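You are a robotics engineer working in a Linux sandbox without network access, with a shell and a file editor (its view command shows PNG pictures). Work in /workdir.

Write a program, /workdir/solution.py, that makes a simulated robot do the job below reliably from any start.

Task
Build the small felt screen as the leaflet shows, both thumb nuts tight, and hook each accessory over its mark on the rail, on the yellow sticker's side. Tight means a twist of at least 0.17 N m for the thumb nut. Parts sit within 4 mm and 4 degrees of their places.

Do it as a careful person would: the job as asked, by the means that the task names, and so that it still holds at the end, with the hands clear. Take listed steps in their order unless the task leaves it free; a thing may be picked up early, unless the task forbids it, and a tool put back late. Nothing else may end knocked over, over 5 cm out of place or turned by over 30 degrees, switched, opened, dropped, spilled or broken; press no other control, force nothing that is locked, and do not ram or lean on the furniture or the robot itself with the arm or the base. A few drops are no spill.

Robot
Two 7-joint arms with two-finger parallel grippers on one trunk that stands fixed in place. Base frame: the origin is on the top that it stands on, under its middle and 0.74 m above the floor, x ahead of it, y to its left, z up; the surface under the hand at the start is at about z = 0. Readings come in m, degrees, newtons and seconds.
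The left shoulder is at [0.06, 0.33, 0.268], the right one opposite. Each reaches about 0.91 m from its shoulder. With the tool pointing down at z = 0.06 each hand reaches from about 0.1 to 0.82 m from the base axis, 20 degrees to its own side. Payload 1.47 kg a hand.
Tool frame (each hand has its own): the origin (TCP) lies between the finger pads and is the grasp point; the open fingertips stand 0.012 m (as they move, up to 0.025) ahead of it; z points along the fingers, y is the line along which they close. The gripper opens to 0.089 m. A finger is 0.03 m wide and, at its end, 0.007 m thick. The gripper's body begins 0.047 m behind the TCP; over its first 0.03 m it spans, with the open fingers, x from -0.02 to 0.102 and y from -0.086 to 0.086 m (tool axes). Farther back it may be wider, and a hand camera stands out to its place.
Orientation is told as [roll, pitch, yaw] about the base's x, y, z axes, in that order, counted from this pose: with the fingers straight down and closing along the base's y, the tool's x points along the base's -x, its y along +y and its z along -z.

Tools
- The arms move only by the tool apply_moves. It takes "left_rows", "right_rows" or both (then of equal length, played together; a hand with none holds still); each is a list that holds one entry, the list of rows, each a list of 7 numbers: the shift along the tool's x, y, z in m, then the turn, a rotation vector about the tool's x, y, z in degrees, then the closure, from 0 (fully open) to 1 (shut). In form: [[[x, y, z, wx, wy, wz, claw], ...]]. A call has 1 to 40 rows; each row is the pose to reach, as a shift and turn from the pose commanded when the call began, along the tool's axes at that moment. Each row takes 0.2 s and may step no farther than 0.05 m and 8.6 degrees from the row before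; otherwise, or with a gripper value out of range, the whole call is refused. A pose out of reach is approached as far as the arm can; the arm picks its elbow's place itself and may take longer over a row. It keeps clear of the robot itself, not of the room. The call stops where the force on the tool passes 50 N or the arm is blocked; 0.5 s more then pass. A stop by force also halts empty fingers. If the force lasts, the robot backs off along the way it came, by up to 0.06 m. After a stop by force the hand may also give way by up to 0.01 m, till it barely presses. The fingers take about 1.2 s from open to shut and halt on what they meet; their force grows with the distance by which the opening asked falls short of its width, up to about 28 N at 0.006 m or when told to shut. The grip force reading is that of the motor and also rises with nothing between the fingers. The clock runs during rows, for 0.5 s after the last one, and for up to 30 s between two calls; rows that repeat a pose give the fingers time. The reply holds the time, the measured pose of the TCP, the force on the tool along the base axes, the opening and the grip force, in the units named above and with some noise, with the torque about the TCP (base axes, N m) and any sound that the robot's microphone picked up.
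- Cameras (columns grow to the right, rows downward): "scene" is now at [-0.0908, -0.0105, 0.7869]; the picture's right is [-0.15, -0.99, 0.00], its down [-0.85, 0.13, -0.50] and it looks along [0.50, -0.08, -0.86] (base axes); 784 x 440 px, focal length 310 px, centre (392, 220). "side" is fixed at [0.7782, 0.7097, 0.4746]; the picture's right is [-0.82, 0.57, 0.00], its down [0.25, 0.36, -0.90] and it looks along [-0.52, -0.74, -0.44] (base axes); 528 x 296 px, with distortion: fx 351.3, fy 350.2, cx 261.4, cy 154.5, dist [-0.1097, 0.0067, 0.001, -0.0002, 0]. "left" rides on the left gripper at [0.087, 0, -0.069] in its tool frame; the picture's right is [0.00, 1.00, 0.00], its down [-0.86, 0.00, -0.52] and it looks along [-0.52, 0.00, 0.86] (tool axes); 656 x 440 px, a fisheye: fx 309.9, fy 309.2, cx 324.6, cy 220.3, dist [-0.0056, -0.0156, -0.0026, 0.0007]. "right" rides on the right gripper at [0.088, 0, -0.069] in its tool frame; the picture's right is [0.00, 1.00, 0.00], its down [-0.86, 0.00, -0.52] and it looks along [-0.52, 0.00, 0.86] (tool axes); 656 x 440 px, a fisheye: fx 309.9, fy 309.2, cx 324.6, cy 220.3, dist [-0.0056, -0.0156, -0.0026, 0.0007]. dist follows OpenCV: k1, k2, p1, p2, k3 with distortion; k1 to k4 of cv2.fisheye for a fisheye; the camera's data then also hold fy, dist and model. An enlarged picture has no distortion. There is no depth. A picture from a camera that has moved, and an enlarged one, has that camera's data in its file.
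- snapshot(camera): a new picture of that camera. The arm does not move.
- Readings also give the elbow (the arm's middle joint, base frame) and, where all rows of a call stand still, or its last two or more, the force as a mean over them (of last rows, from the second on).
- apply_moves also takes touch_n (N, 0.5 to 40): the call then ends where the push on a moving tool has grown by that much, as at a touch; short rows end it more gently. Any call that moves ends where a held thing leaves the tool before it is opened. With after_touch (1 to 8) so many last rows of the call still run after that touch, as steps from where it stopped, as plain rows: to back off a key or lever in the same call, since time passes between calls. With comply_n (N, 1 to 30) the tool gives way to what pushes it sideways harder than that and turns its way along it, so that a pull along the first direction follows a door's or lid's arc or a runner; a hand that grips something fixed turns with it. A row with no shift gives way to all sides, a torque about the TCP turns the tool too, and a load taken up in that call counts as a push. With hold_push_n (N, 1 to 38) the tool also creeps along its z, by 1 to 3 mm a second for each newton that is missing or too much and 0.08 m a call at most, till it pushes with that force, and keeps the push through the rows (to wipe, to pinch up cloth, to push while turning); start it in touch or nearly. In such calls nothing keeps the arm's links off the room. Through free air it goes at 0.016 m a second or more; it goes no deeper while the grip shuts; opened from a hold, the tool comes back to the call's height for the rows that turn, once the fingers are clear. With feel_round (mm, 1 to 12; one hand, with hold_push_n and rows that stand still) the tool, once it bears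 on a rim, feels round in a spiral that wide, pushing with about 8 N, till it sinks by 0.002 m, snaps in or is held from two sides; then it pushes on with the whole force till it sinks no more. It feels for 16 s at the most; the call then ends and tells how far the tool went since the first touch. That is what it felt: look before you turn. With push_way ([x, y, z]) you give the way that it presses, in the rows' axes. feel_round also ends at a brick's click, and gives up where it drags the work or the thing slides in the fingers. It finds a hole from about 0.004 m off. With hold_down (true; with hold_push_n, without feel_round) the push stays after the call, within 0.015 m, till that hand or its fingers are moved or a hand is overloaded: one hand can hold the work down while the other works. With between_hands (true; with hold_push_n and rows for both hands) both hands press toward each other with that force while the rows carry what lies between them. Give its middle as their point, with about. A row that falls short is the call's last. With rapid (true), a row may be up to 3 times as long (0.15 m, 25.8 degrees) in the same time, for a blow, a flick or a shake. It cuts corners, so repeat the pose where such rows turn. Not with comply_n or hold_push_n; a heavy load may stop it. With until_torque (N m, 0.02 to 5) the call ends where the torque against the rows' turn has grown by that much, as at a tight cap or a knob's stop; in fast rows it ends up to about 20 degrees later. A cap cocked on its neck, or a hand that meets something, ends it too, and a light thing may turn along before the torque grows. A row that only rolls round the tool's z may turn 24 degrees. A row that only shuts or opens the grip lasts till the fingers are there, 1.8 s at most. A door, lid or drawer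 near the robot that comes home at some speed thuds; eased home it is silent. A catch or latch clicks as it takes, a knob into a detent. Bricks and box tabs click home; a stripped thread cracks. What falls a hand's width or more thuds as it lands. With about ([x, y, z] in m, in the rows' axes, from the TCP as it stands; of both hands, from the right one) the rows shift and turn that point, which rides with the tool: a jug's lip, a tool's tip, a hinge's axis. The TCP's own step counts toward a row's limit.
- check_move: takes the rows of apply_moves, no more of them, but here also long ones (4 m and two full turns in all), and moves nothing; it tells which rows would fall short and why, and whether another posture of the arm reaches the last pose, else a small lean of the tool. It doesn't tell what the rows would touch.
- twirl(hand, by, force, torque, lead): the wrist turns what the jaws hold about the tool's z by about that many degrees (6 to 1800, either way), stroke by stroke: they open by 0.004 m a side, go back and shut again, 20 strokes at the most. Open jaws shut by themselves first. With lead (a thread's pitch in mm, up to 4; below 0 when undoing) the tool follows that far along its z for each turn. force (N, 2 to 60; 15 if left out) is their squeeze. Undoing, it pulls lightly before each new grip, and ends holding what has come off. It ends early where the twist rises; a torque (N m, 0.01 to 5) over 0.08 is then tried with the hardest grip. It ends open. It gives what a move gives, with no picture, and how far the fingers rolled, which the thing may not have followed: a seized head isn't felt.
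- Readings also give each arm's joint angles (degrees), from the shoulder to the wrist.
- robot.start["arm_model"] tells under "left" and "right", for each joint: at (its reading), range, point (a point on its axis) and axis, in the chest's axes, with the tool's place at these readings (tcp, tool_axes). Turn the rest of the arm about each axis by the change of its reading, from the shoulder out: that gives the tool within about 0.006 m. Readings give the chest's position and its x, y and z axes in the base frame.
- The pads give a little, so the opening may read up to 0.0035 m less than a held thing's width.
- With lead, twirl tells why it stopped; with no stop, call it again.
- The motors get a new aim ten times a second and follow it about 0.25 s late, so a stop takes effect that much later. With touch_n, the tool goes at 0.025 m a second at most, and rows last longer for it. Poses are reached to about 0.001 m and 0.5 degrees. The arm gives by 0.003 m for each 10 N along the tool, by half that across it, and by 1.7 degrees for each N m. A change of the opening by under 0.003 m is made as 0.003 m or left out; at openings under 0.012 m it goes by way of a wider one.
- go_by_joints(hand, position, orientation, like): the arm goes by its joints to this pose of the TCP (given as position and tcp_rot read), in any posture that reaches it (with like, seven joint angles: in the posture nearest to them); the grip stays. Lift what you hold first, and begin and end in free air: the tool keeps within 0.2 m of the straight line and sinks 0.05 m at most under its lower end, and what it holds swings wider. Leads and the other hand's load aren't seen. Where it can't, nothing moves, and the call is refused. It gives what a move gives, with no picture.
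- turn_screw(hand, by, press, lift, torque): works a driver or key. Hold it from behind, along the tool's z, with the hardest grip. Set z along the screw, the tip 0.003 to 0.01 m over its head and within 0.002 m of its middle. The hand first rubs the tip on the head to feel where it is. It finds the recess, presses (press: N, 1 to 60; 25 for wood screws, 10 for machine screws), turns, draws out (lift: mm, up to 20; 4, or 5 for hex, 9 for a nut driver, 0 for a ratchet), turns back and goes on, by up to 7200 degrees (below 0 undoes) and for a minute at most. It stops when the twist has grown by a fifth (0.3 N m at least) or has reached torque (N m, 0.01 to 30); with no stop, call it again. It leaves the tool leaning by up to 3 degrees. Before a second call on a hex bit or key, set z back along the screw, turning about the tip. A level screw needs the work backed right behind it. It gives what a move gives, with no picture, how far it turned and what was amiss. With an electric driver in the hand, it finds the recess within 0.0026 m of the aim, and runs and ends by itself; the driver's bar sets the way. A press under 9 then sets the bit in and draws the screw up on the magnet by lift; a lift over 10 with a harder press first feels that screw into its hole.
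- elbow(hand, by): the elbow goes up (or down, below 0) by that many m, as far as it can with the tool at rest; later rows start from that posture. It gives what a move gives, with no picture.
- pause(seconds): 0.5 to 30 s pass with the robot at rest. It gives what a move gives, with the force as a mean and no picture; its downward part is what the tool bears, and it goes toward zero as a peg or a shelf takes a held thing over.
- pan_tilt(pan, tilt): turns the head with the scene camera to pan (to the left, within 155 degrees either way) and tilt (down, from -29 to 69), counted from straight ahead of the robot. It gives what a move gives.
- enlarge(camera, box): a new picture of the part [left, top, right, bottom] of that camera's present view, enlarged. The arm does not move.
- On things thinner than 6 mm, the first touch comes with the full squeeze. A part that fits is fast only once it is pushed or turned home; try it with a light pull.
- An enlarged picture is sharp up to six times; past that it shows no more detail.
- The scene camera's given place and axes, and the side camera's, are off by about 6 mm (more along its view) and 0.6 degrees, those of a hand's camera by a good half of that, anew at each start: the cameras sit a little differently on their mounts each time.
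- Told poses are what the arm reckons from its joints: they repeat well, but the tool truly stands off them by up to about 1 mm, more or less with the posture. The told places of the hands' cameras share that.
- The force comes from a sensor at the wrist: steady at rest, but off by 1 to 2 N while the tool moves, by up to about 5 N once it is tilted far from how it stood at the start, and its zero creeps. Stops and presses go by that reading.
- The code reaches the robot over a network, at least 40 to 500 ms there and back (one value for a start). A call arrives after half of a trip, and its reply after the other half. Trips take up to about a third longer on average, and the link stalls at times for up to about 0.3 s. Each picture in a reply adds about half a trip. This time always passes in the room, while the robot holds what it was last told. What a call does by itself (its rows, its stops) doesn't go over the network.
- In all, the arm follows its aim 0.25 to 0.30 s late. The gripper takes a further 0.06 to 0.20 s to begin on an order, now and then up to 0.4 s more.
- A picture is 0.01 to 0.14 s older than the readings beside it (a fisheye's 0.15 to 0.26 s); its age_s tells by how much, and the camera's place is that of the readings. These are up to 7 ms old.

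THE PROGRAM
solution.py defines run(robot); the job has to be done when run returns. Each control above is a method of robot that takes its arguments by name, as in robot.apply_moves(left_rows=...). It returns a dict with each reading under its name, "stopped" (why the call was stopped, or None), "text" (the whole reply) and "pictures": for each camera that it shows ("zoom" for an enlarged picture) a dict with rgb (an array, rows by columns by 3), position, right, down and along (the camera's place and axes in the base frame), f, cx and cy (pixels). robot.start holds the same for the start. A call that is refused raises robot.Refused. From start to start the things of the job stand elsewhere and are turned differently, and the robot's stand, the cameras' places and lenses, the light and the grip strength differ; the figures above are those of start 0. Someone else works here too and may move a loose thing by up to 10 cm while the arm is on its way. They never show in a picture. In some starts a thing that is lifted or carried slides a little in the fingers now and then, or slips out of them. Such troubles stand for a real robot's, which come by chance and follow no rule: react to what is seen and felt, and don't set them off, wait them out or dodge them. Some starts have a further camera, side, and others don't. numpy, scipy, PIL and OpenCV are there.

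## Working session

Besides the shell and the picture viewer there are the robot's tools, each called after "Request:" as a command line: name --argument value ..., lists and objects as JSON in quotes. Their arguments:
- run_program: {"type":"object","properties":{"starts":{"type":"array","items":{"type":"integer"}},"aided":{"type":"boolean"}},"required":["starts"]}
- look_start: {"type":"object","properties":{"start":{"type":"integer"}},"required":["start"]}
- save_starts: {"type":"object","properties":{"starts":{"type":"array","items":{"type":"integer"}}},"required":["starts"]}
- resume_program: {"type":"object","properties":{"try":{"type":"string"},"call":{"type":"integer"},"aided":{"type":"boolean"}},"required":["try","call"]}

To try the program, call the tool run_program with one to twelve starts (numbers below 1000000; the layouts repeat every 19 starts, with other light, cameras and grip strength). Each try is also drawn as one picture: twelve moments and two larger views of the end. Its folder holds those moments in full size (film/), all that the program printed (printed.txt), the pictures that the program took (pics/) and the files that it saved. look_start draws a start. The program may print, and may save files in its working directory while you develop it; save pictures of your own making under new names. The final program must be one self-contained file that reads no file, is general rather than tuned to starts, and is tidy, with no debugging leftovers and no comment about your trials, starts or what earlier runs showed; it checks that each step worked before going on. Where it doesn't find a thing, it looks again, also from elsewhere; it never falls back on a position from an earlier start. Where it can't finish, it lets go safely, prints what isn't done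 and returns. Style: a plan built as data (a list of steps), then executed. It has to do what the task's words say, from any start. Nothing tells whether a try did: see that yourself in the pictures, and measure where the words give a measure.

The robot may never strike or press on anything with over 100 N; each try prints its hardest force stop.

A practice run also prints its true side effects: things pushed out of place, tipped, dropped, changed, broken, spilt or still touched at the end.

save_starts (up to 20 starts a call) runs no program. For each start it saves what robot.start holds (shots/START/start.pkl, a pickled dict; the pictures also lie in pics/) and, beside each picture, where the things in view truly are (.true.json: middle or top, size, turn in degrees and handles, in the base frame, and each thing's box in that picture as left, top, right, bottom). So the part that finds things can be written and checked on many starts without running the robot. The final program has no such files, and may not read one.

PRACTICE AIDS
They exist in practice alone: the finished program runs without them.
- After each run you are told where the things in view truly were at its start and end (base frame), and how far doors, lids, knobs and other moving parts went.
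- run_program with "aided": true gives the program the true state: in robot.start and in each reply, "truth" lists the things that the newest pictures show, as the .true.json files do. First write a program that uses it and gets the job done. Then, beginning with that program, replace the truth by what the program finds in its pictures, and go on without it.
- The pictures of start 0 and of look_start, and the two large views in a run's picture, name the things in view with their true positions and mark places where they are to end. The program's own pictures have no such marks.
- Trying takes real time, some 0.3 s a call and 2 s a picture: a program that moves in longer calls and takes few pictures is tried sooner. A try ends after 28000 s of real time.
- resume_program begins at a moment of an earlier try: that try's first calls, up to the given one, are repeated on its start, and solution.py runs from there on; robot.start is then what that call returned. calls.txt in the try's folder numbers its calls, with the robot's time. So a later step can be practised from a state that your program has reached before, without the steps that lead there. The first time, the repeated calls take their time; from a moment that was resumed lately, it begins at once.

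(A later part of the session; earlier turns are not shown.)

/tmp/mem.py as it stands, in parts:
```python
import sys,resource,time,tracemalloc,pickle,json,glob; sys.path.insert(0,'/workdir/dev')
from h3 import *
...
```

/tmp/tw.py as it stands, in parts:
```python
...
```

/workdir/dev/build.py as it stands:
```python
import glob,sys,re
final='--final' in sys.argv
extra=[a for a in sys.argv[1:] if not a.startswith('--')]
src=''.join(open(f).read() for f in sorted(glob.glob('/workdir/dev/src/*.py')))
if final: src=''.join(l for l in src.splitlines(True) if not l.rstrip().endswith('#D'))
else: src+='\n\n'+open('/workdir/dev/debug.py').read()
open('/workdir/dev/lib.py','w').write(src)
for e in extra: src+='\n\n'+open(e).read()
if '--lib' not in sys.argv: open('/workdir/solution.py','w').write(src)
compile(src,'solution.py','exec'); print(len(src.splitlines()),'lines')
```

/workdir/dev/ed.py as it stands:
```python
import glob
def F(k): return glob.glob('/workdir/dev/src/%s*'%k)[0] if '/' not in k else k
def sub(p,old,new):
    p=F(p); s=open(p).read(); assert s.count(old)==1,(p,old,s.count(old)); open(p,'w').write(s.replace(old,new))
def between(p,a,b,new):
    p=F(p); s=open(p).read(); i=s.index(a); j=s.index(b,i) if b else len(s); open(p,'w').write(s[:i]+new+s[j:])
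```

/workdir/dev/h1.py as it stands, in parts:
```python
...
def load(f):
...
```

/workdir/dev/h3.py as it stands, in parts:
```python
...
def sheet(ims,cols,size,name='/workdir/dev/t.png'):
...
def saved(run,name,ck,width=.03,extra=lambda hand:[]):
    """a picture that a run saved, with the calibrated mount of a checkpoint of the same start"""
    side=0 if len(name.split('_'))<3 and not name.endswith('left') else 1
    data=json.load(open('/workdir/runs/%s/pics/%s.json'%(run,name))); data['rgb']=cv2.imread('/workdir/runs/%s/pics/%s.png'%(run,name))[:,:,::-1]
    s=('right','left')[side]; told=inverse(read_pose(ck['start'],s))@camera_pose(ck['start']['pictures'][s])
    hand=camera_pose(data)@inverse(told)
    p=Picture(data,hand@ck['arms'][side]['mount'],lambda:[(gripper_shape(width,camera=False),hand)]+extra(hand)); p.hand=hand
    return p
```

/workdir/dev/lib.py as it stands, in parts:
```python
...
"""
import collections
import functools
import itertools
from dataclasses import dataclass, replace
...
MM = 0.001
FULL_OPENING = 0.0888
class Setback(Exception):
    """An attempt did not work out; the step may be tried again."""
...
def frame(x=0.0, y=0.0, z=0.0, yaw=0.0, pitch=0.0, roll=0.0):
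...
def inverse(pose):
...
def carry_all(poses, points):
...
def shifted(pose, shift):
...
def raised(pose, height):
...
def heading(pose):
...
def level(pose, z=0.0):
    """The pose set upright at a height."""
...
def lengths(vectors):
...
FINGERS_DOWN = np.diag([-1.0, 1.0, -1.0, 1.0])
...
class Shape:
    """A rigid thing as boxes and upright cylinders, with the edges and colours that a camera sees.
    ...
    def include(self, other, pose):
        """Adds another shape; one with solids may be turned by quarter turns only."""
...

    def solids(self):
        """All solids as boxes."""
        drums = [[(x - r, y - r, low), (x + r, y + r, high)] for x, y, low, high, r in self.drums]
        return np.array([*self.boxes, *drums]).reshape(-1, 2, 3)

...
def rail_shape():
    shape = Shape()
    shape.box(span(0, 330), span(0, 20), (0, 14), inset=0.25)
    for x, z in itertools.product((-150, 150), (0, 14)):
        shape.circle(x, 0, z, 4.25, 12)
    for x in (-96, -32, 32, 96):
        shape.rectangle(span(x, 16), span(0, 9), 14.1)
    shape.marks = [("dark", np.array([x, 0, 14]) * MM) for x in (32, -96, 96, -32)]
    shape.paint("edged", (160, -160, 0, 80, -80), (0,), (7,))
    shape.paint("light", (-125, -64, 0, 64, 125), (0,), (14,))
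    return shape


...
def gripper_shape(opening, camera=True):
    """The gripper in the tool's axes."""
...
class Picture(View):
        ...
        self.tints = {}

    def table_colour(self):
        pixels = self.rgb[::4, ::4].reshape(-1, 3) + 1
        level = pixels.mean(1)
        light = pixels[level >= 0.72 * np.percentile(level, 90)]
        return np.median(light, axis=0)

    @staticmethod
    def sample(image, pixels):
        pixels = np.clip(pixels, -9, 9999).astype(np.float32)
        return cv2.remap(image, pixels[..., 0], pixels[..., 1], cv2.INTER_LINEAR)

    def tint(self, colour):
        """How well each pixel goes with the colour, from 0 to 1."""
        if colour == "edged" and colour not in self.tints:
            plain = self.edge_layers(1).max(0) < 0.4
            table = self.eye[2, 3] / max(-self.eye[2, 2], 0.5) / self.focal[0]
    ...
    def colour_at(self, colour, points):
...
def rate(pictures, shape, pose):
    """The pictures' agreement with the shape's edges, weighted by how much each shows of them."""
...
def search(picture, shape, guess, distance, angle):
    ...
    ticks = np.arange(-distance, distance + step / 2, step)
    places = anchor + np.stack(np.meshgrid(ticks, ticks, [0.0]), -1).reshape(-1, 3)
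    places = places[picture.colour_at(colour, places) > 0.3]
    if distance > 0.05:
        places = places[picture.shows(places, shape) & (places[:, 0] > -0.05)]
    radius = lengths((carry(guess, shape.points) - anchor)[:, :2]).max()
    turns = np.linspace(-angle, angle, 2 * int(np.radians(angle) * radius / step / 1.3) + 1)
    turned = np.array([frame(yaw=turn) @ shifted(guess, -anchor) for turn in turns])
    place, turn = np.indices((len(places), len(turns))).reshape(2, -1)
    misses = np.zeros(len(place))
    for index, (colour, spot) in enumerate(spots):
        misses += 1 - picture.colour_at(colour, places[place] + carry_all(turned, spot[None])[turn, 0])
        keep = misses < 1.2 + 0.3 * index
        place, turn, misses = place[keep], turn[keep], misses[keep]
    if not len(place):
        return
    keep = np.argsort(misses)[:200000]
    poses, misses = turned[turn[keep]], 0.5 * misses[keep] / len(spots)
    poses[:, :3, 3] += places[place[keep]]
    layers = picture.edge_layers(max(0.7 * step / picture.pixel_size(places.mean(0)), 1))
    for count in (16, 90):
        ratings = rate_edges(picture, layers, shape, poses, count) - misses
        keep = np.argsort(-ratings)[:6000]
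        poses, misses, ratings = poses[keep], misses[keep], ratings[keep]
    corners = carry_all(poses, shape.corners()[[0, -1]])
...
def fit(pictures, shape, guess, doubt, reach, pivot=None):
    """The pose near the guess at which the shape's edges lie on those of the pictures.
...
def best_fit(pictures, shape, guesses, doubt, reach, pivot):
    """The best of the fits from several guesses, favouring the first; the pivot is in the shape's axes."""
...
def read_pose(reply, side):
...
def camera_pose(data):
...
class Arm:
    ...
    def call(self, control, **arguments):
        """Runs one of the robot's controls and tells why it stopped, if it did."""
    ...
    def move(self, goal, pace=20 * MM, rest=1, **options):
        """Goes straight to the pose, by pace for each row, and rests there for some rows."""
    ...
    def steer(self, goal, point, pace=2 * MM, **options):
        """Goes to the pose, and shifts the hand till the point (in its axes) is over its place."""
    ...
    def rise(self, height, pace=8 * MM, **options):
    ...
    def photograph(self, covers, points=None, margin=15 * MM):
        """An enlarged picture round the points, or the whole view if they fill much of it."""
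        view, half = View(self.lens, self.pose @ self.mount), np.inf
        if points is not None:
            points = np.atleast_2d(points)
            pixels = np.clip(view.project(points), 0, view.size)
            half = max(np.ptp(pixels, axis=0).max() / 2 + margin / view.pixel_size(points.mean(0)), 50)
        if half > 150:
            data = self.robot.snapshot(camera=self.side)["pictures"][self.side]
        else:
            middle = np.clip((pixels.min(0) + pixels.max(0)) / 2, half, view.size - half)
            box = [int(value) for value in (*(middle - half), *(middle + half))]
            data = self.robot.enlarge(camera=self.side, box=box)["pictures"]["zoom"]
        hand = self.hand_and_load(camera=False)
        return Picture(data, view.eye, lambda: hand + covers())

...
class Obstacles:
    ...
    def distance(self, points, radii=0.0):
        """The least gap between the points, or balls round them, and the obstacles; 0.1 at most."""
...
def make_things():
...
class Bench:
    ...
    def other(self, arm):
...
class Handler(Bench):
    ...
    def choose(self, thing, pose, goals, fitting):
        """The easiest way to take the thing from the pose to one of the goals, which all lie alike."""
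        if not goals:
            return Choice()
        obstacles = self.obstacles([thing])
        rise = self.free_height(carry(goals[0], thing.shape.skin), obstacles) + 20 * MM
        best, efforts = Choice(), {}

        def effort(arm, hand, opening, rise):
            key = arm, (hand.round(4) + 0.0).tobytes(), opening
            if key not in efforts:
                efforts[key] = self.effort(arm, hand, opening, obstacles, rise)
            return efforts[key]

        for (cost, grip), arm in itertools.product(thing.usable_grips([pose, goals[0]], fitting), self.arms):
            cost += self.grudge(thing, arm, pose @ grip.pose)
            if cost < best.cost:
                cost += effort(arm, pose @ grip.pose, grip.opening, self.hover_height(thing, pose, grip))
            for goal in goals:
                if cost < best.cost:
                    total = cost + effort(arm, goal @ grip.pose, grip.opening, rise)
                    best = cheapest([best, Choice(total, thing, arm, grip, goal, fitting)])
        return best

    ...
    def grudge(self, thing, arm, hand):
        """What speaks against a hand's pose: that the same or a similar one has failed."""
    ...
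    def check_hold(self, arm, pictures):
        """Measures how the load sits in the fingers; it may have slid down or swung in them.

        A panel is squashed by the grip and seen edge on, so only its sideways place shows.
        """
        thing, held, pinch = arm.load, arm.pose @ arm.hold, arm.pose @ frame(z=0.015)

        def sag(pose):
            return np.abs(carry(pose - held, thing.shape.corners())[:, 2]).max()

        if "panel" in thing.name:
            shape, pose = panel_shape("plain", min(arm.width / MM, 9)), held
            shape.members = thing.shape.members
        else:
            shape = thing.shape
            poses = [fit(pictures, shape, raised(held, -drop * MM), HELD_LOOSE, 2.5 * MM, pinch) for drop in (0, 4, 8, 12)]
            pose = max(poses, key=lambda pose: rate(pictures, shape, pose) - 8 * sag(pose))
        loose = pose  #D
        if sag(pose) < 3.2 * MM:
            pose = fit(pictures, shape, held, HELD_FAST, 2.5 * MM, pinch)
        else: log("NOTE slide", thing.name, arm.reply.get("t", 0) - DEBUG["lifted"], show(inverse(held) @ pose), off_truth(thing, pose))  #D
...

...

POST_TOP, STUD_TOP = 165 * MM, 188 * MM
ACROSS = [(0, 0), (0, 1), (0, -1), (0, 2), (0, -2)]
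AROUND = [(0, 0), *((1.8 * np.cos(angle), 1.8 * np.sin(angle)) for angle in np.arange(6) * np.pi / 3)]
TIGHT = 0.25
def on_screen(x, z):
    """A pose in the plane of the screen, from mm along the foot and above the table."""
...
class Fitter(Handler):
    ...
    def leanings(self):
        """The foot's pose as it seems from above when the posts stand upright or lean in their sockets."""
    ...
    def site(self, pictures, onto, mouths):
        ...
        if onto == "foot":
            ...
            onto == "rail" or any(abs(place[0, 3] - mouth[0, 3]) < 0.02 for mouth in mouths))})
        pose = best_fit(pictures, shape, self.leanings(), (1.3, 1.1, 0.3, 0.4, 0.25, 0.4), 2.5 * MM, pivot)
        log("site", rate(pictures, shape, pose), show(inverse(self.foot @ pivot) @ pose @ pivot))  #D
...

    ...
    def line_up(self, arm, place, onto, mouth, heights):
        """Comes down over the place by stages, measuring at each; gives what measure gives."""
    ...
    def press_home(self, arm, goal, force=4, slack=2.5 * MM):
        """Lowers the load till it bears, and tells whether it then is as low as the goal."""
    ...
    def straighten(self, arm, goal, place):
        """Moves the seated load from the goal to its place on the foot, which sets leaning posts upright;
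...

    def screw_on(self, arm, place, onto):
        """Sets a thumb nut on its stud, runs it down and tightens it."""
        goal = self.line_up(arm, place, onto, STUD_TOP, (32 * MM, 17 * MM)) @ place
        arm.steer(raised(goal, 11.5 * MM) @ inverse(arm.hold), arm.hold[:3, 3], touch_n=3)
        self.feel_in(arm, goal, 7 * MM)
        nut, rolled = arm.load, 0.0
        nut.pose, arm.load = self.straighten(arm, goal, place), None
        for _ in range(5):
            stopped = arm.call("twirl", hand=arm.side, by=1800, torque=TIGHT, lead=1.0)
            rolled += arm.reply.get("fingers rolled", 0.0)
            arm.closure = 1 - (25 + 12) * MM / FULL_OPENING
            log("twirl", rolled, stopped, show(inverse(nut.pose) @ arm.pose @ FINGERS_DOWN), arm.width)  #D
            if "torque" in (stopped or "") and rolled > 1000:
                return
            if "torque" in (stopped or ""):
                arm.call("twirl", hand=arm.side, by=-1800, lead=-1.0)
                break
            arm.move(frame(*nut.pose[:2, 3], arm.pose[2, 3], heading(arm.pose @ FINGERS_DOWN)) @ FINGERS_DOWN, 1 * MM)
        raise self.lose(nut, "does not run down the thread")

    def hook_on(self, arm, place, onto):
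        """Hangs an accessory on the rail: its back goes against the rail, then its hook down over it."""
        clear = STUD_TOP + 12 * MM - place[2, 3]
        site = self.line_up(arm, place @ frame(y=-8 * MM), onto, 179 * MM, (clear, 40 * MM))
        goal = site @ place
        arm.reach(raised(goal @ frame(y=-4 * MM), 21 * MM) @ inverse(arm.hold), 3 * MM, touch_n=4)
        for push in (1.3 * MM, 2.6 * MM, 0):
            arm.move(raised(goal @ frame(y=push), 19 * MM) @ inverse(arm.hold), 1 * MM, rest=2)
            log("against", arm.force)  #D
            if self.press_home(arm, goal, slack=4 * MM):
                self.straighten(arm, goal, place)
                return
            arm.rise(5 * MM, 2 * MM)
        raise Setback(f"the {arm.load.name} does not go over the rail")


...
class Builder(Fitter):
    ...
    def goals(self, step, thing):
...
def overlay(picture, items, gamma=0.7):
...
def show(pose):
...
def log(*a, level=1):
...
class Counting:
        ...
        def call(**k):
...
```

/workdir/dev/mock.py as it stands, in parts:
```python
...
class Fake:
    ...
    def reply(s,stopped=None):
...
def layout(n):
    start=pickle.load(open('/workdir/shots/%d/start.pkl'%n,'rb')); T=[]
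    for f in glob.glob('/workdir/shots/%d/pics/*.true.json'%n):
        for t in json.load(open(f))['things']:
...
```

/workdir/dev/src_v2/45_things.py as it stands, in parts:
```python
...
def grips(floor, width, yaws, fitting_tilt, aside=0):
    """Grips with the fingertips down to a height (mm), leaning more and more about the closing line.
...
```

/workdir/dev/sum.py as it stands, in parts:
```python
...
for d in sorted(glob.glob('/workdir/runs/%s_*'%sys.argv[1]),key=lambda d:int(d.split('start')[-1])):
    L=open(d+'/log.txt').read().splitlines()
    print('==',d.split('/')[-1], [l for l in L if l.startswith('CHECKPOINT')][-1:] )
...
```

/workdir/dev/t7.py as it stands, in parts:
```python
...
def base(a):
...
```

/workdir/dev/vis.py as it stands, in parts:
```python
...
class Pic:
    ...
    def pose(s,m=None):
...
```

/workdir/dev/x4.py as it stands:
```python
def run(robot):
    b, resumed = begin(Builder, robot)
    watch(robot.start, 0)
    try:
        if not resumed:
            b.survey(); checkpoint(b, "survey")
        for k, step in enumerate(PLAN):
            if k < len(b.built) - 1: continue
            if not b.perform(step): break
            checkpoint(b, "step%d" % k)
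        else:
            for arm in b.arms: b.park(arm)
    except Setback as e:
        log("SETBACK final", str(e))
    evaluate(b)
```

```bash
cd /workdir && grep -H "SLIPPED" runs/*/log.txt | grep -vE "^runs/03[6-9]" | sed 's/\/log.txt//' | cut -c6-175; grep -l "slipped" runs/*/printed.txt | tr '\n' ' '; ls -d runs/0{2[1-9],3[0-5],40}_* | wc -l
```

```text
022_start4:SLIPPED pen cup (246.1 -130.7 210.5 | -0.24 -0.12 119.78) from (287.3 279.5 0.0 | 0.06 -0.02 117.68)
024_start8:SLIPPED first post after 2.2 s (262.3 -336.7 51.2 | -0.03 -0.02 58.87) from (262.2 -337.8 11.7 | -0.03 -0.02 58.87)
026_start17:SLIPPED card pocket after 1.9 s (216.2 15.1 27.8 | -0.00 0.10 174.44) from (216.0 15.4 0.1 | -0.00 -0.00 174.44)
026_start17:SLIPPED clip dish after 3.8 s (198.2 429.9 143.3 | -1.22 0.68 175.60) from (168.0 413.8 0.1 | 0.02 -0.01 175.76)
032_start3:SLIPPED headset hook after 22.4 s (277.2 -128.7 149.8 | -0.20 -0.28 -93.56) from (284.8 -129.2 108.5 | -0.04 -0.02 -94.34)
040_start48:SLIPPED rail after 2.5 s (377.9 -37.9 31.0 | -0.10 -0.07 83.51) from (377.8 -37.6 0.4 | 0.00 -0.07 83.61)
040_start50:SLIPPED first post after 2.3 s (491.8 -400.5 51.1 | -0.10 0.08 66.39) from (491.8 -400.3 11.7 | -0.10 0.08 66.39)
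040_start55:SLIPPED pen cup after 4.6 s (421.1 353.4 115.6 | 0.12 -0.01 -116.52) from (420.5 353.3 -0.3 | 0.12 -0.01 -116.52)
runs/022_start4/printed.txt runs/024_start8/printed.txt runs/026_start17/printed.txt runs/032_start3/printed.txt runs/037_start35/printed.txt runs/038_start35/printed.txt runs/039_start35/printed.txt runs/040_start48/printed.txt runs/040_start50/printed.txt runs/040_start55/printed.txt 56
```

```bash
cd /workdir/dev && cat > /tmp/e.py <<'EOF'
import sys; sys.path.insert(0,'/workdir/dev')
from ed import *
between('30','''    place, turn = np.indices((len(places), len(turns))).reshape(2, -1)
''','''    if not len(place):
        return
''','''
    def sift(batch):
        """The places and turns at which the spots have about the right colours, and how much they miss."""
        place, turn = np.repeat(batch, len(turns)), np.tile(np.arange(len(turns)), len(batch))
        misses = np.zeros(len(place))
        for index, (colour, spot) in enumerate(spots):
            misses += 1 - picture.colour_at(colour, places[place] + carry_all(turned, spot[None])[turn, 0])
            keep = misses < 1.2 + 0.3 * index
            place, turn, misses = place[keep], turn[keep], misses[keep]
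        return place, turn, misses

    batches = np.array_split(np.arange(len(places)), len(places) * len(turns) // 50000 + 1)
    place, turn, misses = map(np.concatenate, zip(*map(sift, batches)))
''')
sub('20','''    shape.marks = [("dark", np.array([x, 0, 14]) * MM) for x in (32, -96, 96, -32)]
''','''    shape.marks = [("dark" if x % 64 else "light", np.array([x, 0, 14]) * MM) for x in (32, 64, 0, -96, 96, -32)]
''')
sub('20','''(-125, -64, 0, 64, 125), (0,), (14,))''','''(-125, -64, 125), (0,), (14,))''')
sub('60','''if sag(pose) < 3.2 * MM:''','''if sag(pose) < 2 * MM:''')
EOF
python3 /tmp/e.py && python3 build.py --lib && python3 /tmp/mem.py
```

```text
2263 lines
base 128
leaflet 53MB/0.4s 59MB/0.3s 66MB/0.4s 72MB/0.3s 79MB/0.3s 51MB/0.2s
foot 86MB/0.3s 86MB/0.3s 86MB/0.3s 55MB/0.2s 86MB/0.3s 85MB/0.3s
blue panel 88MB/0.3s 90MB/0.3s 61MB/0.2s 94MB/0.5s 97MB/0.4s 67MB/0.1s
post holder 103MB/0.7s 108MB/0.5s 112MB/0.4s 116MB/0.5s 121MB/0.4s 125MB/0.4s
rail 163MB/3.5s 161MB/3.4s 159MB/2.8s 181MB/4.9s 182MB/3.7s 177MB/3.9s
pen cup 125MB/0.3s 125MB/0.3s 125MB/0.3s 126MB/0.3s 126MB/0.3s 125MB/0.2s
card pocket 125MB/0.3s 125MB/0.3s 125MB/0.2s 125MB/0.3s 125MB/0.3s 125MB/0.2s
clip dish 125MB/0.3s 125MB/0.3s 125MB/0.3s 95MB/0.0s 125MB/0.3s 125MB/0.3s
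headset hook 95MB/0.0s 125MB/0.2s 125MB/0.3s 95MB/0.1s 95MB/0.0s 125MB/0.3s
first nut 129MB/0.4s 130MB/0.5s 128MB/0.4s 131MB/0.5s 130MB/0.4s 129MB/0.4s
second nut 129MB/0.4s 130MB/0.4s 128MB/0.4s 131MB/0.5s 130MB/0.4s 129MB/0.4s
349
```

```bash
cd /workdir && ls runs/040_start44/pics | sed -n '200,216p' | tr '\n' ' '; cat > dev/g8.py <<'EOF'
"""offline: how well the stud is found at the upper stage"""
from h3 import *
import copy,re
ims=[]
for run in sorted(glob.glob('/workdir/runs/040_start*')):
    run=run.split('/')[-1]
    calls=[l.split() for l in open('/workdir/runs/%s/calls.txt'%run) if l[0].isdigit()]
    names=[f.split('/')[-1][:-5] for f in sorted(glob.glob('/workdir/runs/%s/pics/*.json'%run),key=lambda f:int(f.split('/')[-1].split('_')[0])) if not f.endswith('true.json') and '/000_' not in f]
    shots=[i for i,c in enumerate(calls) if c[3] in('snapshot','enlarge')]
    if len(shots)!=len(names): print(run,len(shots),len(names)); continue
    for k,x in ((4,-150),(5,150)):
        try: ck=pickle.load(open('/workdir/runs/%s/ck_step%d.pkl'%(run,k),'rb'))
        except FileNotFoundError: continue
        tw=next(i for i,c in enumerate(calls) if c[3]=='twirl' and int(c[0])>ck['n'])
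        en=[j for j,i in enumerate(shots) if i<tw and calls[i][3]=='enlarge'][-2]
        T=make_things(); built=next(g for g in ck['groups'] if 'foot' in g); foot=ck['things']['foot']
        side=names[en+1].split('_')[1]
        def extra(hand): return [(T[n].shape,foot@p) for n,p in built.items()]+[(T['first nut'].shape,hand@inverse(T['first nut'].grips[0].pose))]
        pics=[]
        for n in names[en:en+2]:
            data=json.load(open('/workdir/runs/%s/pics/%s.json'%(run,n))); data['rgb']=cv2.imread('/workdir/runs/%s/pics/%s.png'%(run,n))[:,:,::-1]
            full=json.load(open('/workdir/runs/%s/pics/%s.json'%(run,names[en+1])))
            told=inverse(read_pose(ck['start'],side))@camera_pose(ck['start']['pictures'][side]); hand=camera_pose(full)@inverse(told)
            eye=hand@ck['arms'][side=='left']['mount']
            pics.append(Picture(data,eye,lambda hand=hand:[(gripper_shape(.024,camera=False),hand)]+extra(hand)))
        pivot=on_screen(x,188); fs=T['foot'].shape
        foot=best_fit(pics,fs,[level(foot)@frame(a*MM,b*MM) for a,b in ((0,0),(0,4),(0,-4),(4,0),(-4,0))],(2,2,.6,.08,.08,.2),3*MM,pivot)
        sock=on_screen(0,20); L=[foot@sock@frame(roll=l)@inverse(sock) for l in (0,-1,1)]
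        def grp(f):
            s=Shape()
            for n,p in built.items():
                if f(n,p): s.include(T[n].shape,p)
            return s
        post=grp(lambda n,p:'post' in n and abs(p[0,3]-x*MM)<.02); rail=grp(lambda n,p:n=='rail')
        stud=copy.copy(post); keep=post.points[:,2]>.18; stud.points,stud.tangents,stud.labels=post.points[keep],post.tangents[keep],post.labels[keep]
        D=(1.3,1.1,.3,.4,.25,.4); out=[]
        def rep(s,p): return '%.2f %4.1f %4.1f'%(rate(pics,s,p),*(inverse(foot@pivot)@p@pivot)[:2,3]*1e3)
        a=best_fit(pics,post,L,D,2.5*MM,pivot); b=best_fit(pics,stud,L,D,2.5*MM,pivot); c=best_fit(pics,rail,L,D,2.5*MM,pivot); d=best_fit(pics,stud,[c],D,1.8*MM,pivot)
        print(run[4:],side[0],'post',rep(post,a),'| stud',rep(stud,b),'| rail',rep(rail,c),'| then',rep(stud,d),'| each',*[rep(stud,fit(pics,stud,g,D,2.5*MM,g@pivot))+';' for g in L])
        ims.append(overlay(pics[0],[(stud,b)])[150:520,180:550])
sheet(ims,7,220)
EOF
cd dev && python3 g8.py
```

```text
598_zoom.png 613_zoom.json 613_zoom.png 614_right.json 614_right.png 616_zoom.json 616_zoom.png 617_right.json 617_right.png 633_zoom.json 633_zoom.png 634_right.json 634_right.png 646_zoom.json 646_zoom.png 650_zoom.json 650_zoom.png start43 r post 0.94  0.2  0.2 | stud 1.00  0.2  0.2 | rail 0.97 -0.5 -0.7 | then 1.00  0.0  0.2 | each 1.00  0.2  0.2; 0.39 -1.3  3.1; 0.46 -1.2 -3.4;
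start43 l post 0.89  0.4 -0.7 | stud 0.92  0.5 -0.7 | rail 0.95 -0.4  0.2 | then 0.90  0.5 -0.7 | each 0.89  0.5 -0.7; 0.32  0.3  3.2; 0.92  0.5 -0.7;
start44 l post 0.91  0.5 -0.2 | stud 0.88  0.6 -0.2 | rail 0.94  1.0 -0.3 | then 0.86  0.5 -0.2 | each 0.88  0.6 -0.2; 0.43 -0.6  2.7; 0.53 -0.8 -3.6;
start44 r post 0.92 -0.1 -0.2 | stud 0.87 -0.1 -0.2 | rail 0.94 -0.8  0.8 | then 0.86 -0.0 -0.2 | each 0.87 -0.1 -0.2; 0.29  0.3  3.8; 0.40  1.0 -3.9;
start45 r post 0.87 -0.2  0.2 | stud 0.87 -0.2  0.2 | rail 0.94 -0.4 -0.1 | then 0.79 -0.1  0.1 | each 0.87 -0.2  0.2; 0.35 -0.3  2.6; 0.42  1.0 -3.4;
start45 l post 0.81  0.8  0.7 | stud 0.81  0.8  0.7 | rail 0.97 -0.3  1.7 | then 0.83  0.6  0.7 | each 0.81  0.8  0.7; 0.79  0.7  0.8; 0.28 -1.0 -4.2;
start46 l post 0.88 -0.4  0.3 | stud 0.80 -0.3  0.3 | rail 0.94 -1.3  0.3 | then 0.83 -0.5  0.4 | each 0.80 -0.3  0.3; 0.46 -0.8  2.4; 0.29 -0.8 -3.6;
start46 l post 0.91  1.0  3.7 | stud 0.95  1.0  3.7 | rail 0.95  1.4  4.4 | then 0.95  1.2  3.7 | each 0.34 -0.6 -0.4; 0.95  1.0  3.7; 0.39 -0.7 -2.4;
start47 r post 0.97  0.3 -0.2 | stud 0.79  0.4 -0.1 | rail 0.93  0.1  0.9 | then 0.84  0.2  0.0 | each 0.79  0.4 -0.1; 0.43 -0.5  3.5; 0.39 -0.8 -2.7;
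start47 r post 0.73  0.4 -0.3 | stud 0.73  0.4 -0.3 | rail 0.96 -0.9  0.6 | then 0.81 -0.1 -0.2 | each 0.73  0.4 -0.3; 0.37 -1.4  3.1; 0.71 -0.3 -1.4;
start48 l post 0.77  0.0 -0.7 | stud 0.70 -0.1 -0.3 | rail 0.99  0.7  0.1 | then 0.73  0.2 -0.2 | each 0.70 -0.1 -0.3; 0.53  0.6  1.2; 0.49  0.5 -1.4;
start48 r post 0.96  0.8 -0.5 | stud 0.88  0.8 -0.6 | rail 0.95  0.9  0.7 | then 0.85  0.9 -0.4 | each 0.88  0.7 -0.5; 0.42  1.7  3.4; 0.88  0.8 -0.6;
start49 r post 0.94 -0.2 -0.2 | stud 1.00 -0.1 -0.2 | rail 0.94  0.0 -0.9 | then 1.00 -0.2 -0.2 | each 1.00 -0.1 -0.2; 0.31 -0.7  3.8; 0.49 -0.5 -1.9;
start49 r post 0.93  0.8  0.1 | stud 0.80  0.8  0.1 | rail 0.97  0.1  1.1 | then 0.79  1.0  0.1 | each 0.80  0.8  0.1; 0.42  1.3  2.2; 0.29 -0.4 -4.1;
start50 l post 0.77 -0.1  0.5 | stud 0.77 -0.1  0.5 | rail 0.96  0.2  0.1 | then 0.74  0.1  0.4 | each 0.77 -0.1  0.5; 0.74 -0.0  0.8; 0.30  0.7 -3.6;
start50 l post 0.68 -0.2  0.1 | stud 0.68 -0.2  0.1 | rail 0.92 -1.2  1.1 | then 0.56 -1.6  0.8 | each 0.68 -0.2  0.1; 0.31  0.0  4.2; 0.47 -0.8 -1.9;
start51 l post 0.89 -0.3  0.5 | stud 0.83 -0.2  0.5 | rail 0.88 -0.3  1.3 | then 0.82 -0.5  0.6 | each 0.83 -0.2  0.5; 0.74 -0.3  1.1; 0.35 -0.9 -3.7;
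start51 r post 0.90 -0.1  2.1 | stud 1.00 -0.2  2.2 | rail 0.95 -1.0  3.4 | then 1.00 -0.1  2.6 | each 1.00 -0.2  2.2; 1.00 -0.2  2.6; 0.51  0.0 -3.9;
start55 l post 0.81 -0.9 -0.3 | stud 0.81 -0.9 -0.3 | rail 0.92  0.7 -1.0 | then 0.80 -0.6 -0.3 | each 0.81 -0.9 -0.3; 0.29  0.1  1.9; 0.40 -0.1 -1.5;
start55 l post 0.93  0.2 -0.1 | stud 0.93  0.2 -0.1 | rail 0.98 -0.6  1.1 | then 0.93  0.3 -0.0 | each 0.93  0.2 -0.1; 0.38  0.7  1.8; 0.27  0.1 -4.0;
```

```bash
cd /workdir && cat >> /tmp/tw.py <<'EOF'
import sys; sys.path.insert(0,'dev')
from mock import *
b=layout(0); out=[]
for r in rows:
    arm=b.arms[r[1]=='left']; pose=frame(r[2]*MM,r[3]*MM,.216)@FINGERS_DOWN
    pts=carry_all(np.array([pose@frame(yaw=y) for y in range(0,360,30)]),gripper_shape(.04).skin)
    out.append((round(b.body[arm].distance(pts)*1e3),round(arm.base.distance(pts)*1e3),r[0],r[1],r[2],r[3],r[6]))
for o in sorted(out)[:14]: print(*o)
EOF
python3 /tmp/tw.py | tail -14
```

```text
-31 100 040_start50/ left 174.2 -163.3 [280.0, 520.0, 760.0, 1000.0, 1310.0]
-30 100 040_start50/ left 173.8 -163.0 [0.0, 0.0, 0.0, 0.0, 0.0]
-30 100 040_start50/ left 174.1 -162.6 [0.0, 0.0, 0.0, 0.0, 0.0]
-30 100 040_start50/ left 174.4 -163.1 [0.0, 0.0, 0.0, 0.0, 0.0]
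-11 51 022_start4/l left 123.2 80.6 [1140.0, 2040.0, 2172.0]
-11 52 032_start4/l left 123.5 79.3 [1140.0, 2040.0, 2165.0]
-9 50 035_start42/ left 124.4 81.7 [1140.0, 2040.0, 2172.0]
17 100 024_start8/l left 176.6 -109.7 [1210.0, 2110.0, 2204.0]
19 100 040_start46/ left 178.1 -108.6 [1030.0, 1930.0, 2187.0]
22 65 040_start48/ left 163.2 77.2 [1110.0, 2010.0, 2142.0]
24 67 024_start10/ left 166.1 75.7 [1110.0, 2010.0, 2144.0]
25 100 022_start4/l left 269.8 -179.9 [1070.0, 2000.0, 2136.0]
66 100 026_start13/ left 322.3 -187.6 [1040.0, 1970.0, 2174.0]
67 100 040_start51/ left 322.9 -185.4 [1040.0, 1960.0, 2167.0]
```

```bash
cd /workdir/dev && cat > /tmp/e.py <<'EOF'
import sys; sys.path.insert(0,'/workdir/dev')
from ed import *
sub('10','import collections\n','import collections\nimport copy\n')
sub('20','''    def solids(self):''','''    def above(self, height):
        """The same shape without the edges below a height (m)."""
        upper, keep = copy.copy(self), self.points[:, 2] > height
        upper.points, upper.tangents, upper.labels = self.points[keep], self.tangents[keep], self.labels[keep]
        return upper

    def solids(self):''')
sub('70','POST_TOP, STUD_TOP = 165 * MM, 188 * MM','POST_TOP, RAIL_TOP, STUD_TOP = 165 * MM, 179 * MM, 188 * MM')
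sub('70','''        pose = best_fit(pictures, shape, self.leanings(), (1.3''','''        if onto == "post" and "rail" in self.built:
            shape = shape.above(RAIL_TOP)
        pose = best_fit(pictures, shape, self.leanings(), (1.3''')
sub('70','onto, 179 * MM, (clear','onto, RAIL_TOP, (clear')
between('70','    def screw_on(self','    def hook_on(self','''    def screw_on(self, arm, place, onto):
        """Sets a thumb nut on its stud, runs it down and tightens it."""
        goal = self.line_up(arm, place, onto, STUD_TOP, (40 * MM, 29 * MM)) @ place
        for offset in AROUND:
            over = shifted(raised(goal, 12 * MM), self.foot[:3, :2] @ offset * MM)
            arm.steer(over @ inverse(arm.hold), arm.hold[:3, 3], touch_n=3)
            if self.press_home(arm, goal, slack=7.5 * MM):
                return self.tighten(arm, self.straighten(arm, goal, place))
            arm.rise(3 * MM, 2 * MM)
        raise Setback(f"the {arm.load.name} does not go onto the stud")

    def tighten(self, arm, goal):
        """Turns the nut till it is tight. One that binds too early, or never, is undone again."""
        nut, rolled = arm.load, 0.0
        nut.pose, arm.load = goal, None
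        while rolled < 3000:
            stopped = arm.call("twirl", hand=arm.side, by=1800, torque=TIGHT, lead=1.0) or ""
            turn = arm.reply.get("fingers rolled", 0.0)
            rolled += turn
            arm.closure = 1 - (25 + 12) * MM / FULL_OPENING
            log("twirl", rolled, stopped, show(inverse(nut.pose) @ arm.pose @ FINGERS_DOWN), arm.width)  #D
            if "torque" in stopped and rolled > 1000:
                return
            if "torque" in stopped or turn < 60:
                break
            arm.move(frame(*goal[:2, 3], arm.pose[2, 3], heading(arm.pose @ FINGERS_DOWN)) @ FINGERS_DOWN, 1 * MM)
        while rolled > 0 and arm.width > 27 * MM:
            arm.call("twirl", hand=arm.side, by=-1800, lead=-1.0)
            rolled -= max(abs(arm.reply.get("fingers rolled", 0.0)), 200)
        nut.lost = True
        raise Setback(f"the {nut.name} does not run down the thread")

''')
sub('60','''            cost += self.grudge(thing, arm, pose @ grip.pose)
''','''            cost += self.grudge(thing, arm, pose @ grip.pose)
            if fitting and "nut" in thing.name and not self.may_roll(arm, goals[0]):
                cost += 10
''')
sub('60','''    @staticmethod
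    def hover_height''','''    def may_roll(self, arm, pose):
        """Whether the hand's camera can swing round over the pose without nearing the other arm's base."""
        return lengths((pose[:3, 3] - self.other(arm).chain.shoulder)[:2]) > 0.24

    @staticmethod
    def hover_height''')
EOF
python3 /tmp/e.py && python3 build.py x4.py && python3 mock.py 12 8 4; grep -n "fell short" ../runs/0[23]*/log.txt | head
```

```text
2307 lines
12 ok  19s 240 por:0.0 por:0.9 par:0.0 pal:0.0 rar:0.5 nul:0.9 cur:6.5 nur:5.5 nur:0.9 pol:1.5 cul:1.3 hol:1.4 dir:2.3
 8 ok   4s ['post holder'] por:0.9 por:2.0 par:0.0 pal:0.0 rar:0.5 nul:0.9 nul:1.0 por:1.3 cul:1.3 hol:1.6 dil:3.3
 4 ok   6s 72 por:0.0 por:1.0 par:0.0 par:0.0 ral:0.5 nur:0.9 nul:0.9 pol:6.2 cur:1.5 hol:1.4 dil:1.7
../runs/021_start0/log.txt:452:SETBACK grey panel at +0 mm along the foot the left hand fell short (stopped in row 2 (left hand): the force on the tool changed by as much as was asked; the commanded pose now lies on the row's line, as far along as the tool got)
../runs/021_start0/log.txt:504:SETBACK grey panel at +0 mm along the foot the left hand fell short (stopped in row 5 (left hand): the force on the tool changed by as much as was asked; the commanded pose now lies on the row's line, as far along as the tool got)
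../runs/022_start0/log.txt:420:SETBACK blue panel at +0 mm along the foot the right hand fell short (stopped in row 6 (right hand): the force on the tool changed by as much as was asked; the commanded pose now lies on the row's line, as far along as the tool got)
../runs/022_start0/log.txt:471:SETBACK blue panel at +0 mm along the foot the right hand fell short (stopped in row 3 (right hand): the force on the tool changed by as much as was asked; the commanded pose now lies on the row's line, as far along as the tool got)
../runs/022_start0/log.txt:523:SETBACK blue panel at +0 mm along the foot the right hand fell short (stopped in row 3 (right hand): the force on the tool changed by as much as was asked; the commanded pose now lies on the row's line, as far along as the tool got)
../runs/028_start3/log.txt:1956:SETBACK nut at +150 mm along the foot the left hand fell short (out of reach)
../runs/032_start12/log.txt:389:SETBACK post at +150 mm along the foot the right hand fell short (stopped in row 3 (right hand): the force on the tool changed by as much as was asked; the commanded pose now lies on the row's line, as far along as the tool got)
../runs/032_start12/log.txt:1034:SETBACK headset hook at +96 mm along the foot the left hand fell short (out of reach)
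../runs/032_start12/log.txt:1046:SETBACK headset hook at +96 mm along the foot the left hand fell short (out of reach)
../runs/037_start35/log.txt:431:SETBACK nut at -150 mm along the foot the left hand fell short (stopped in row 4 (left hand): the force on the tool changed by as much as was asked; the commanded pose now lies on the row's line, as far along as the tool got)
```

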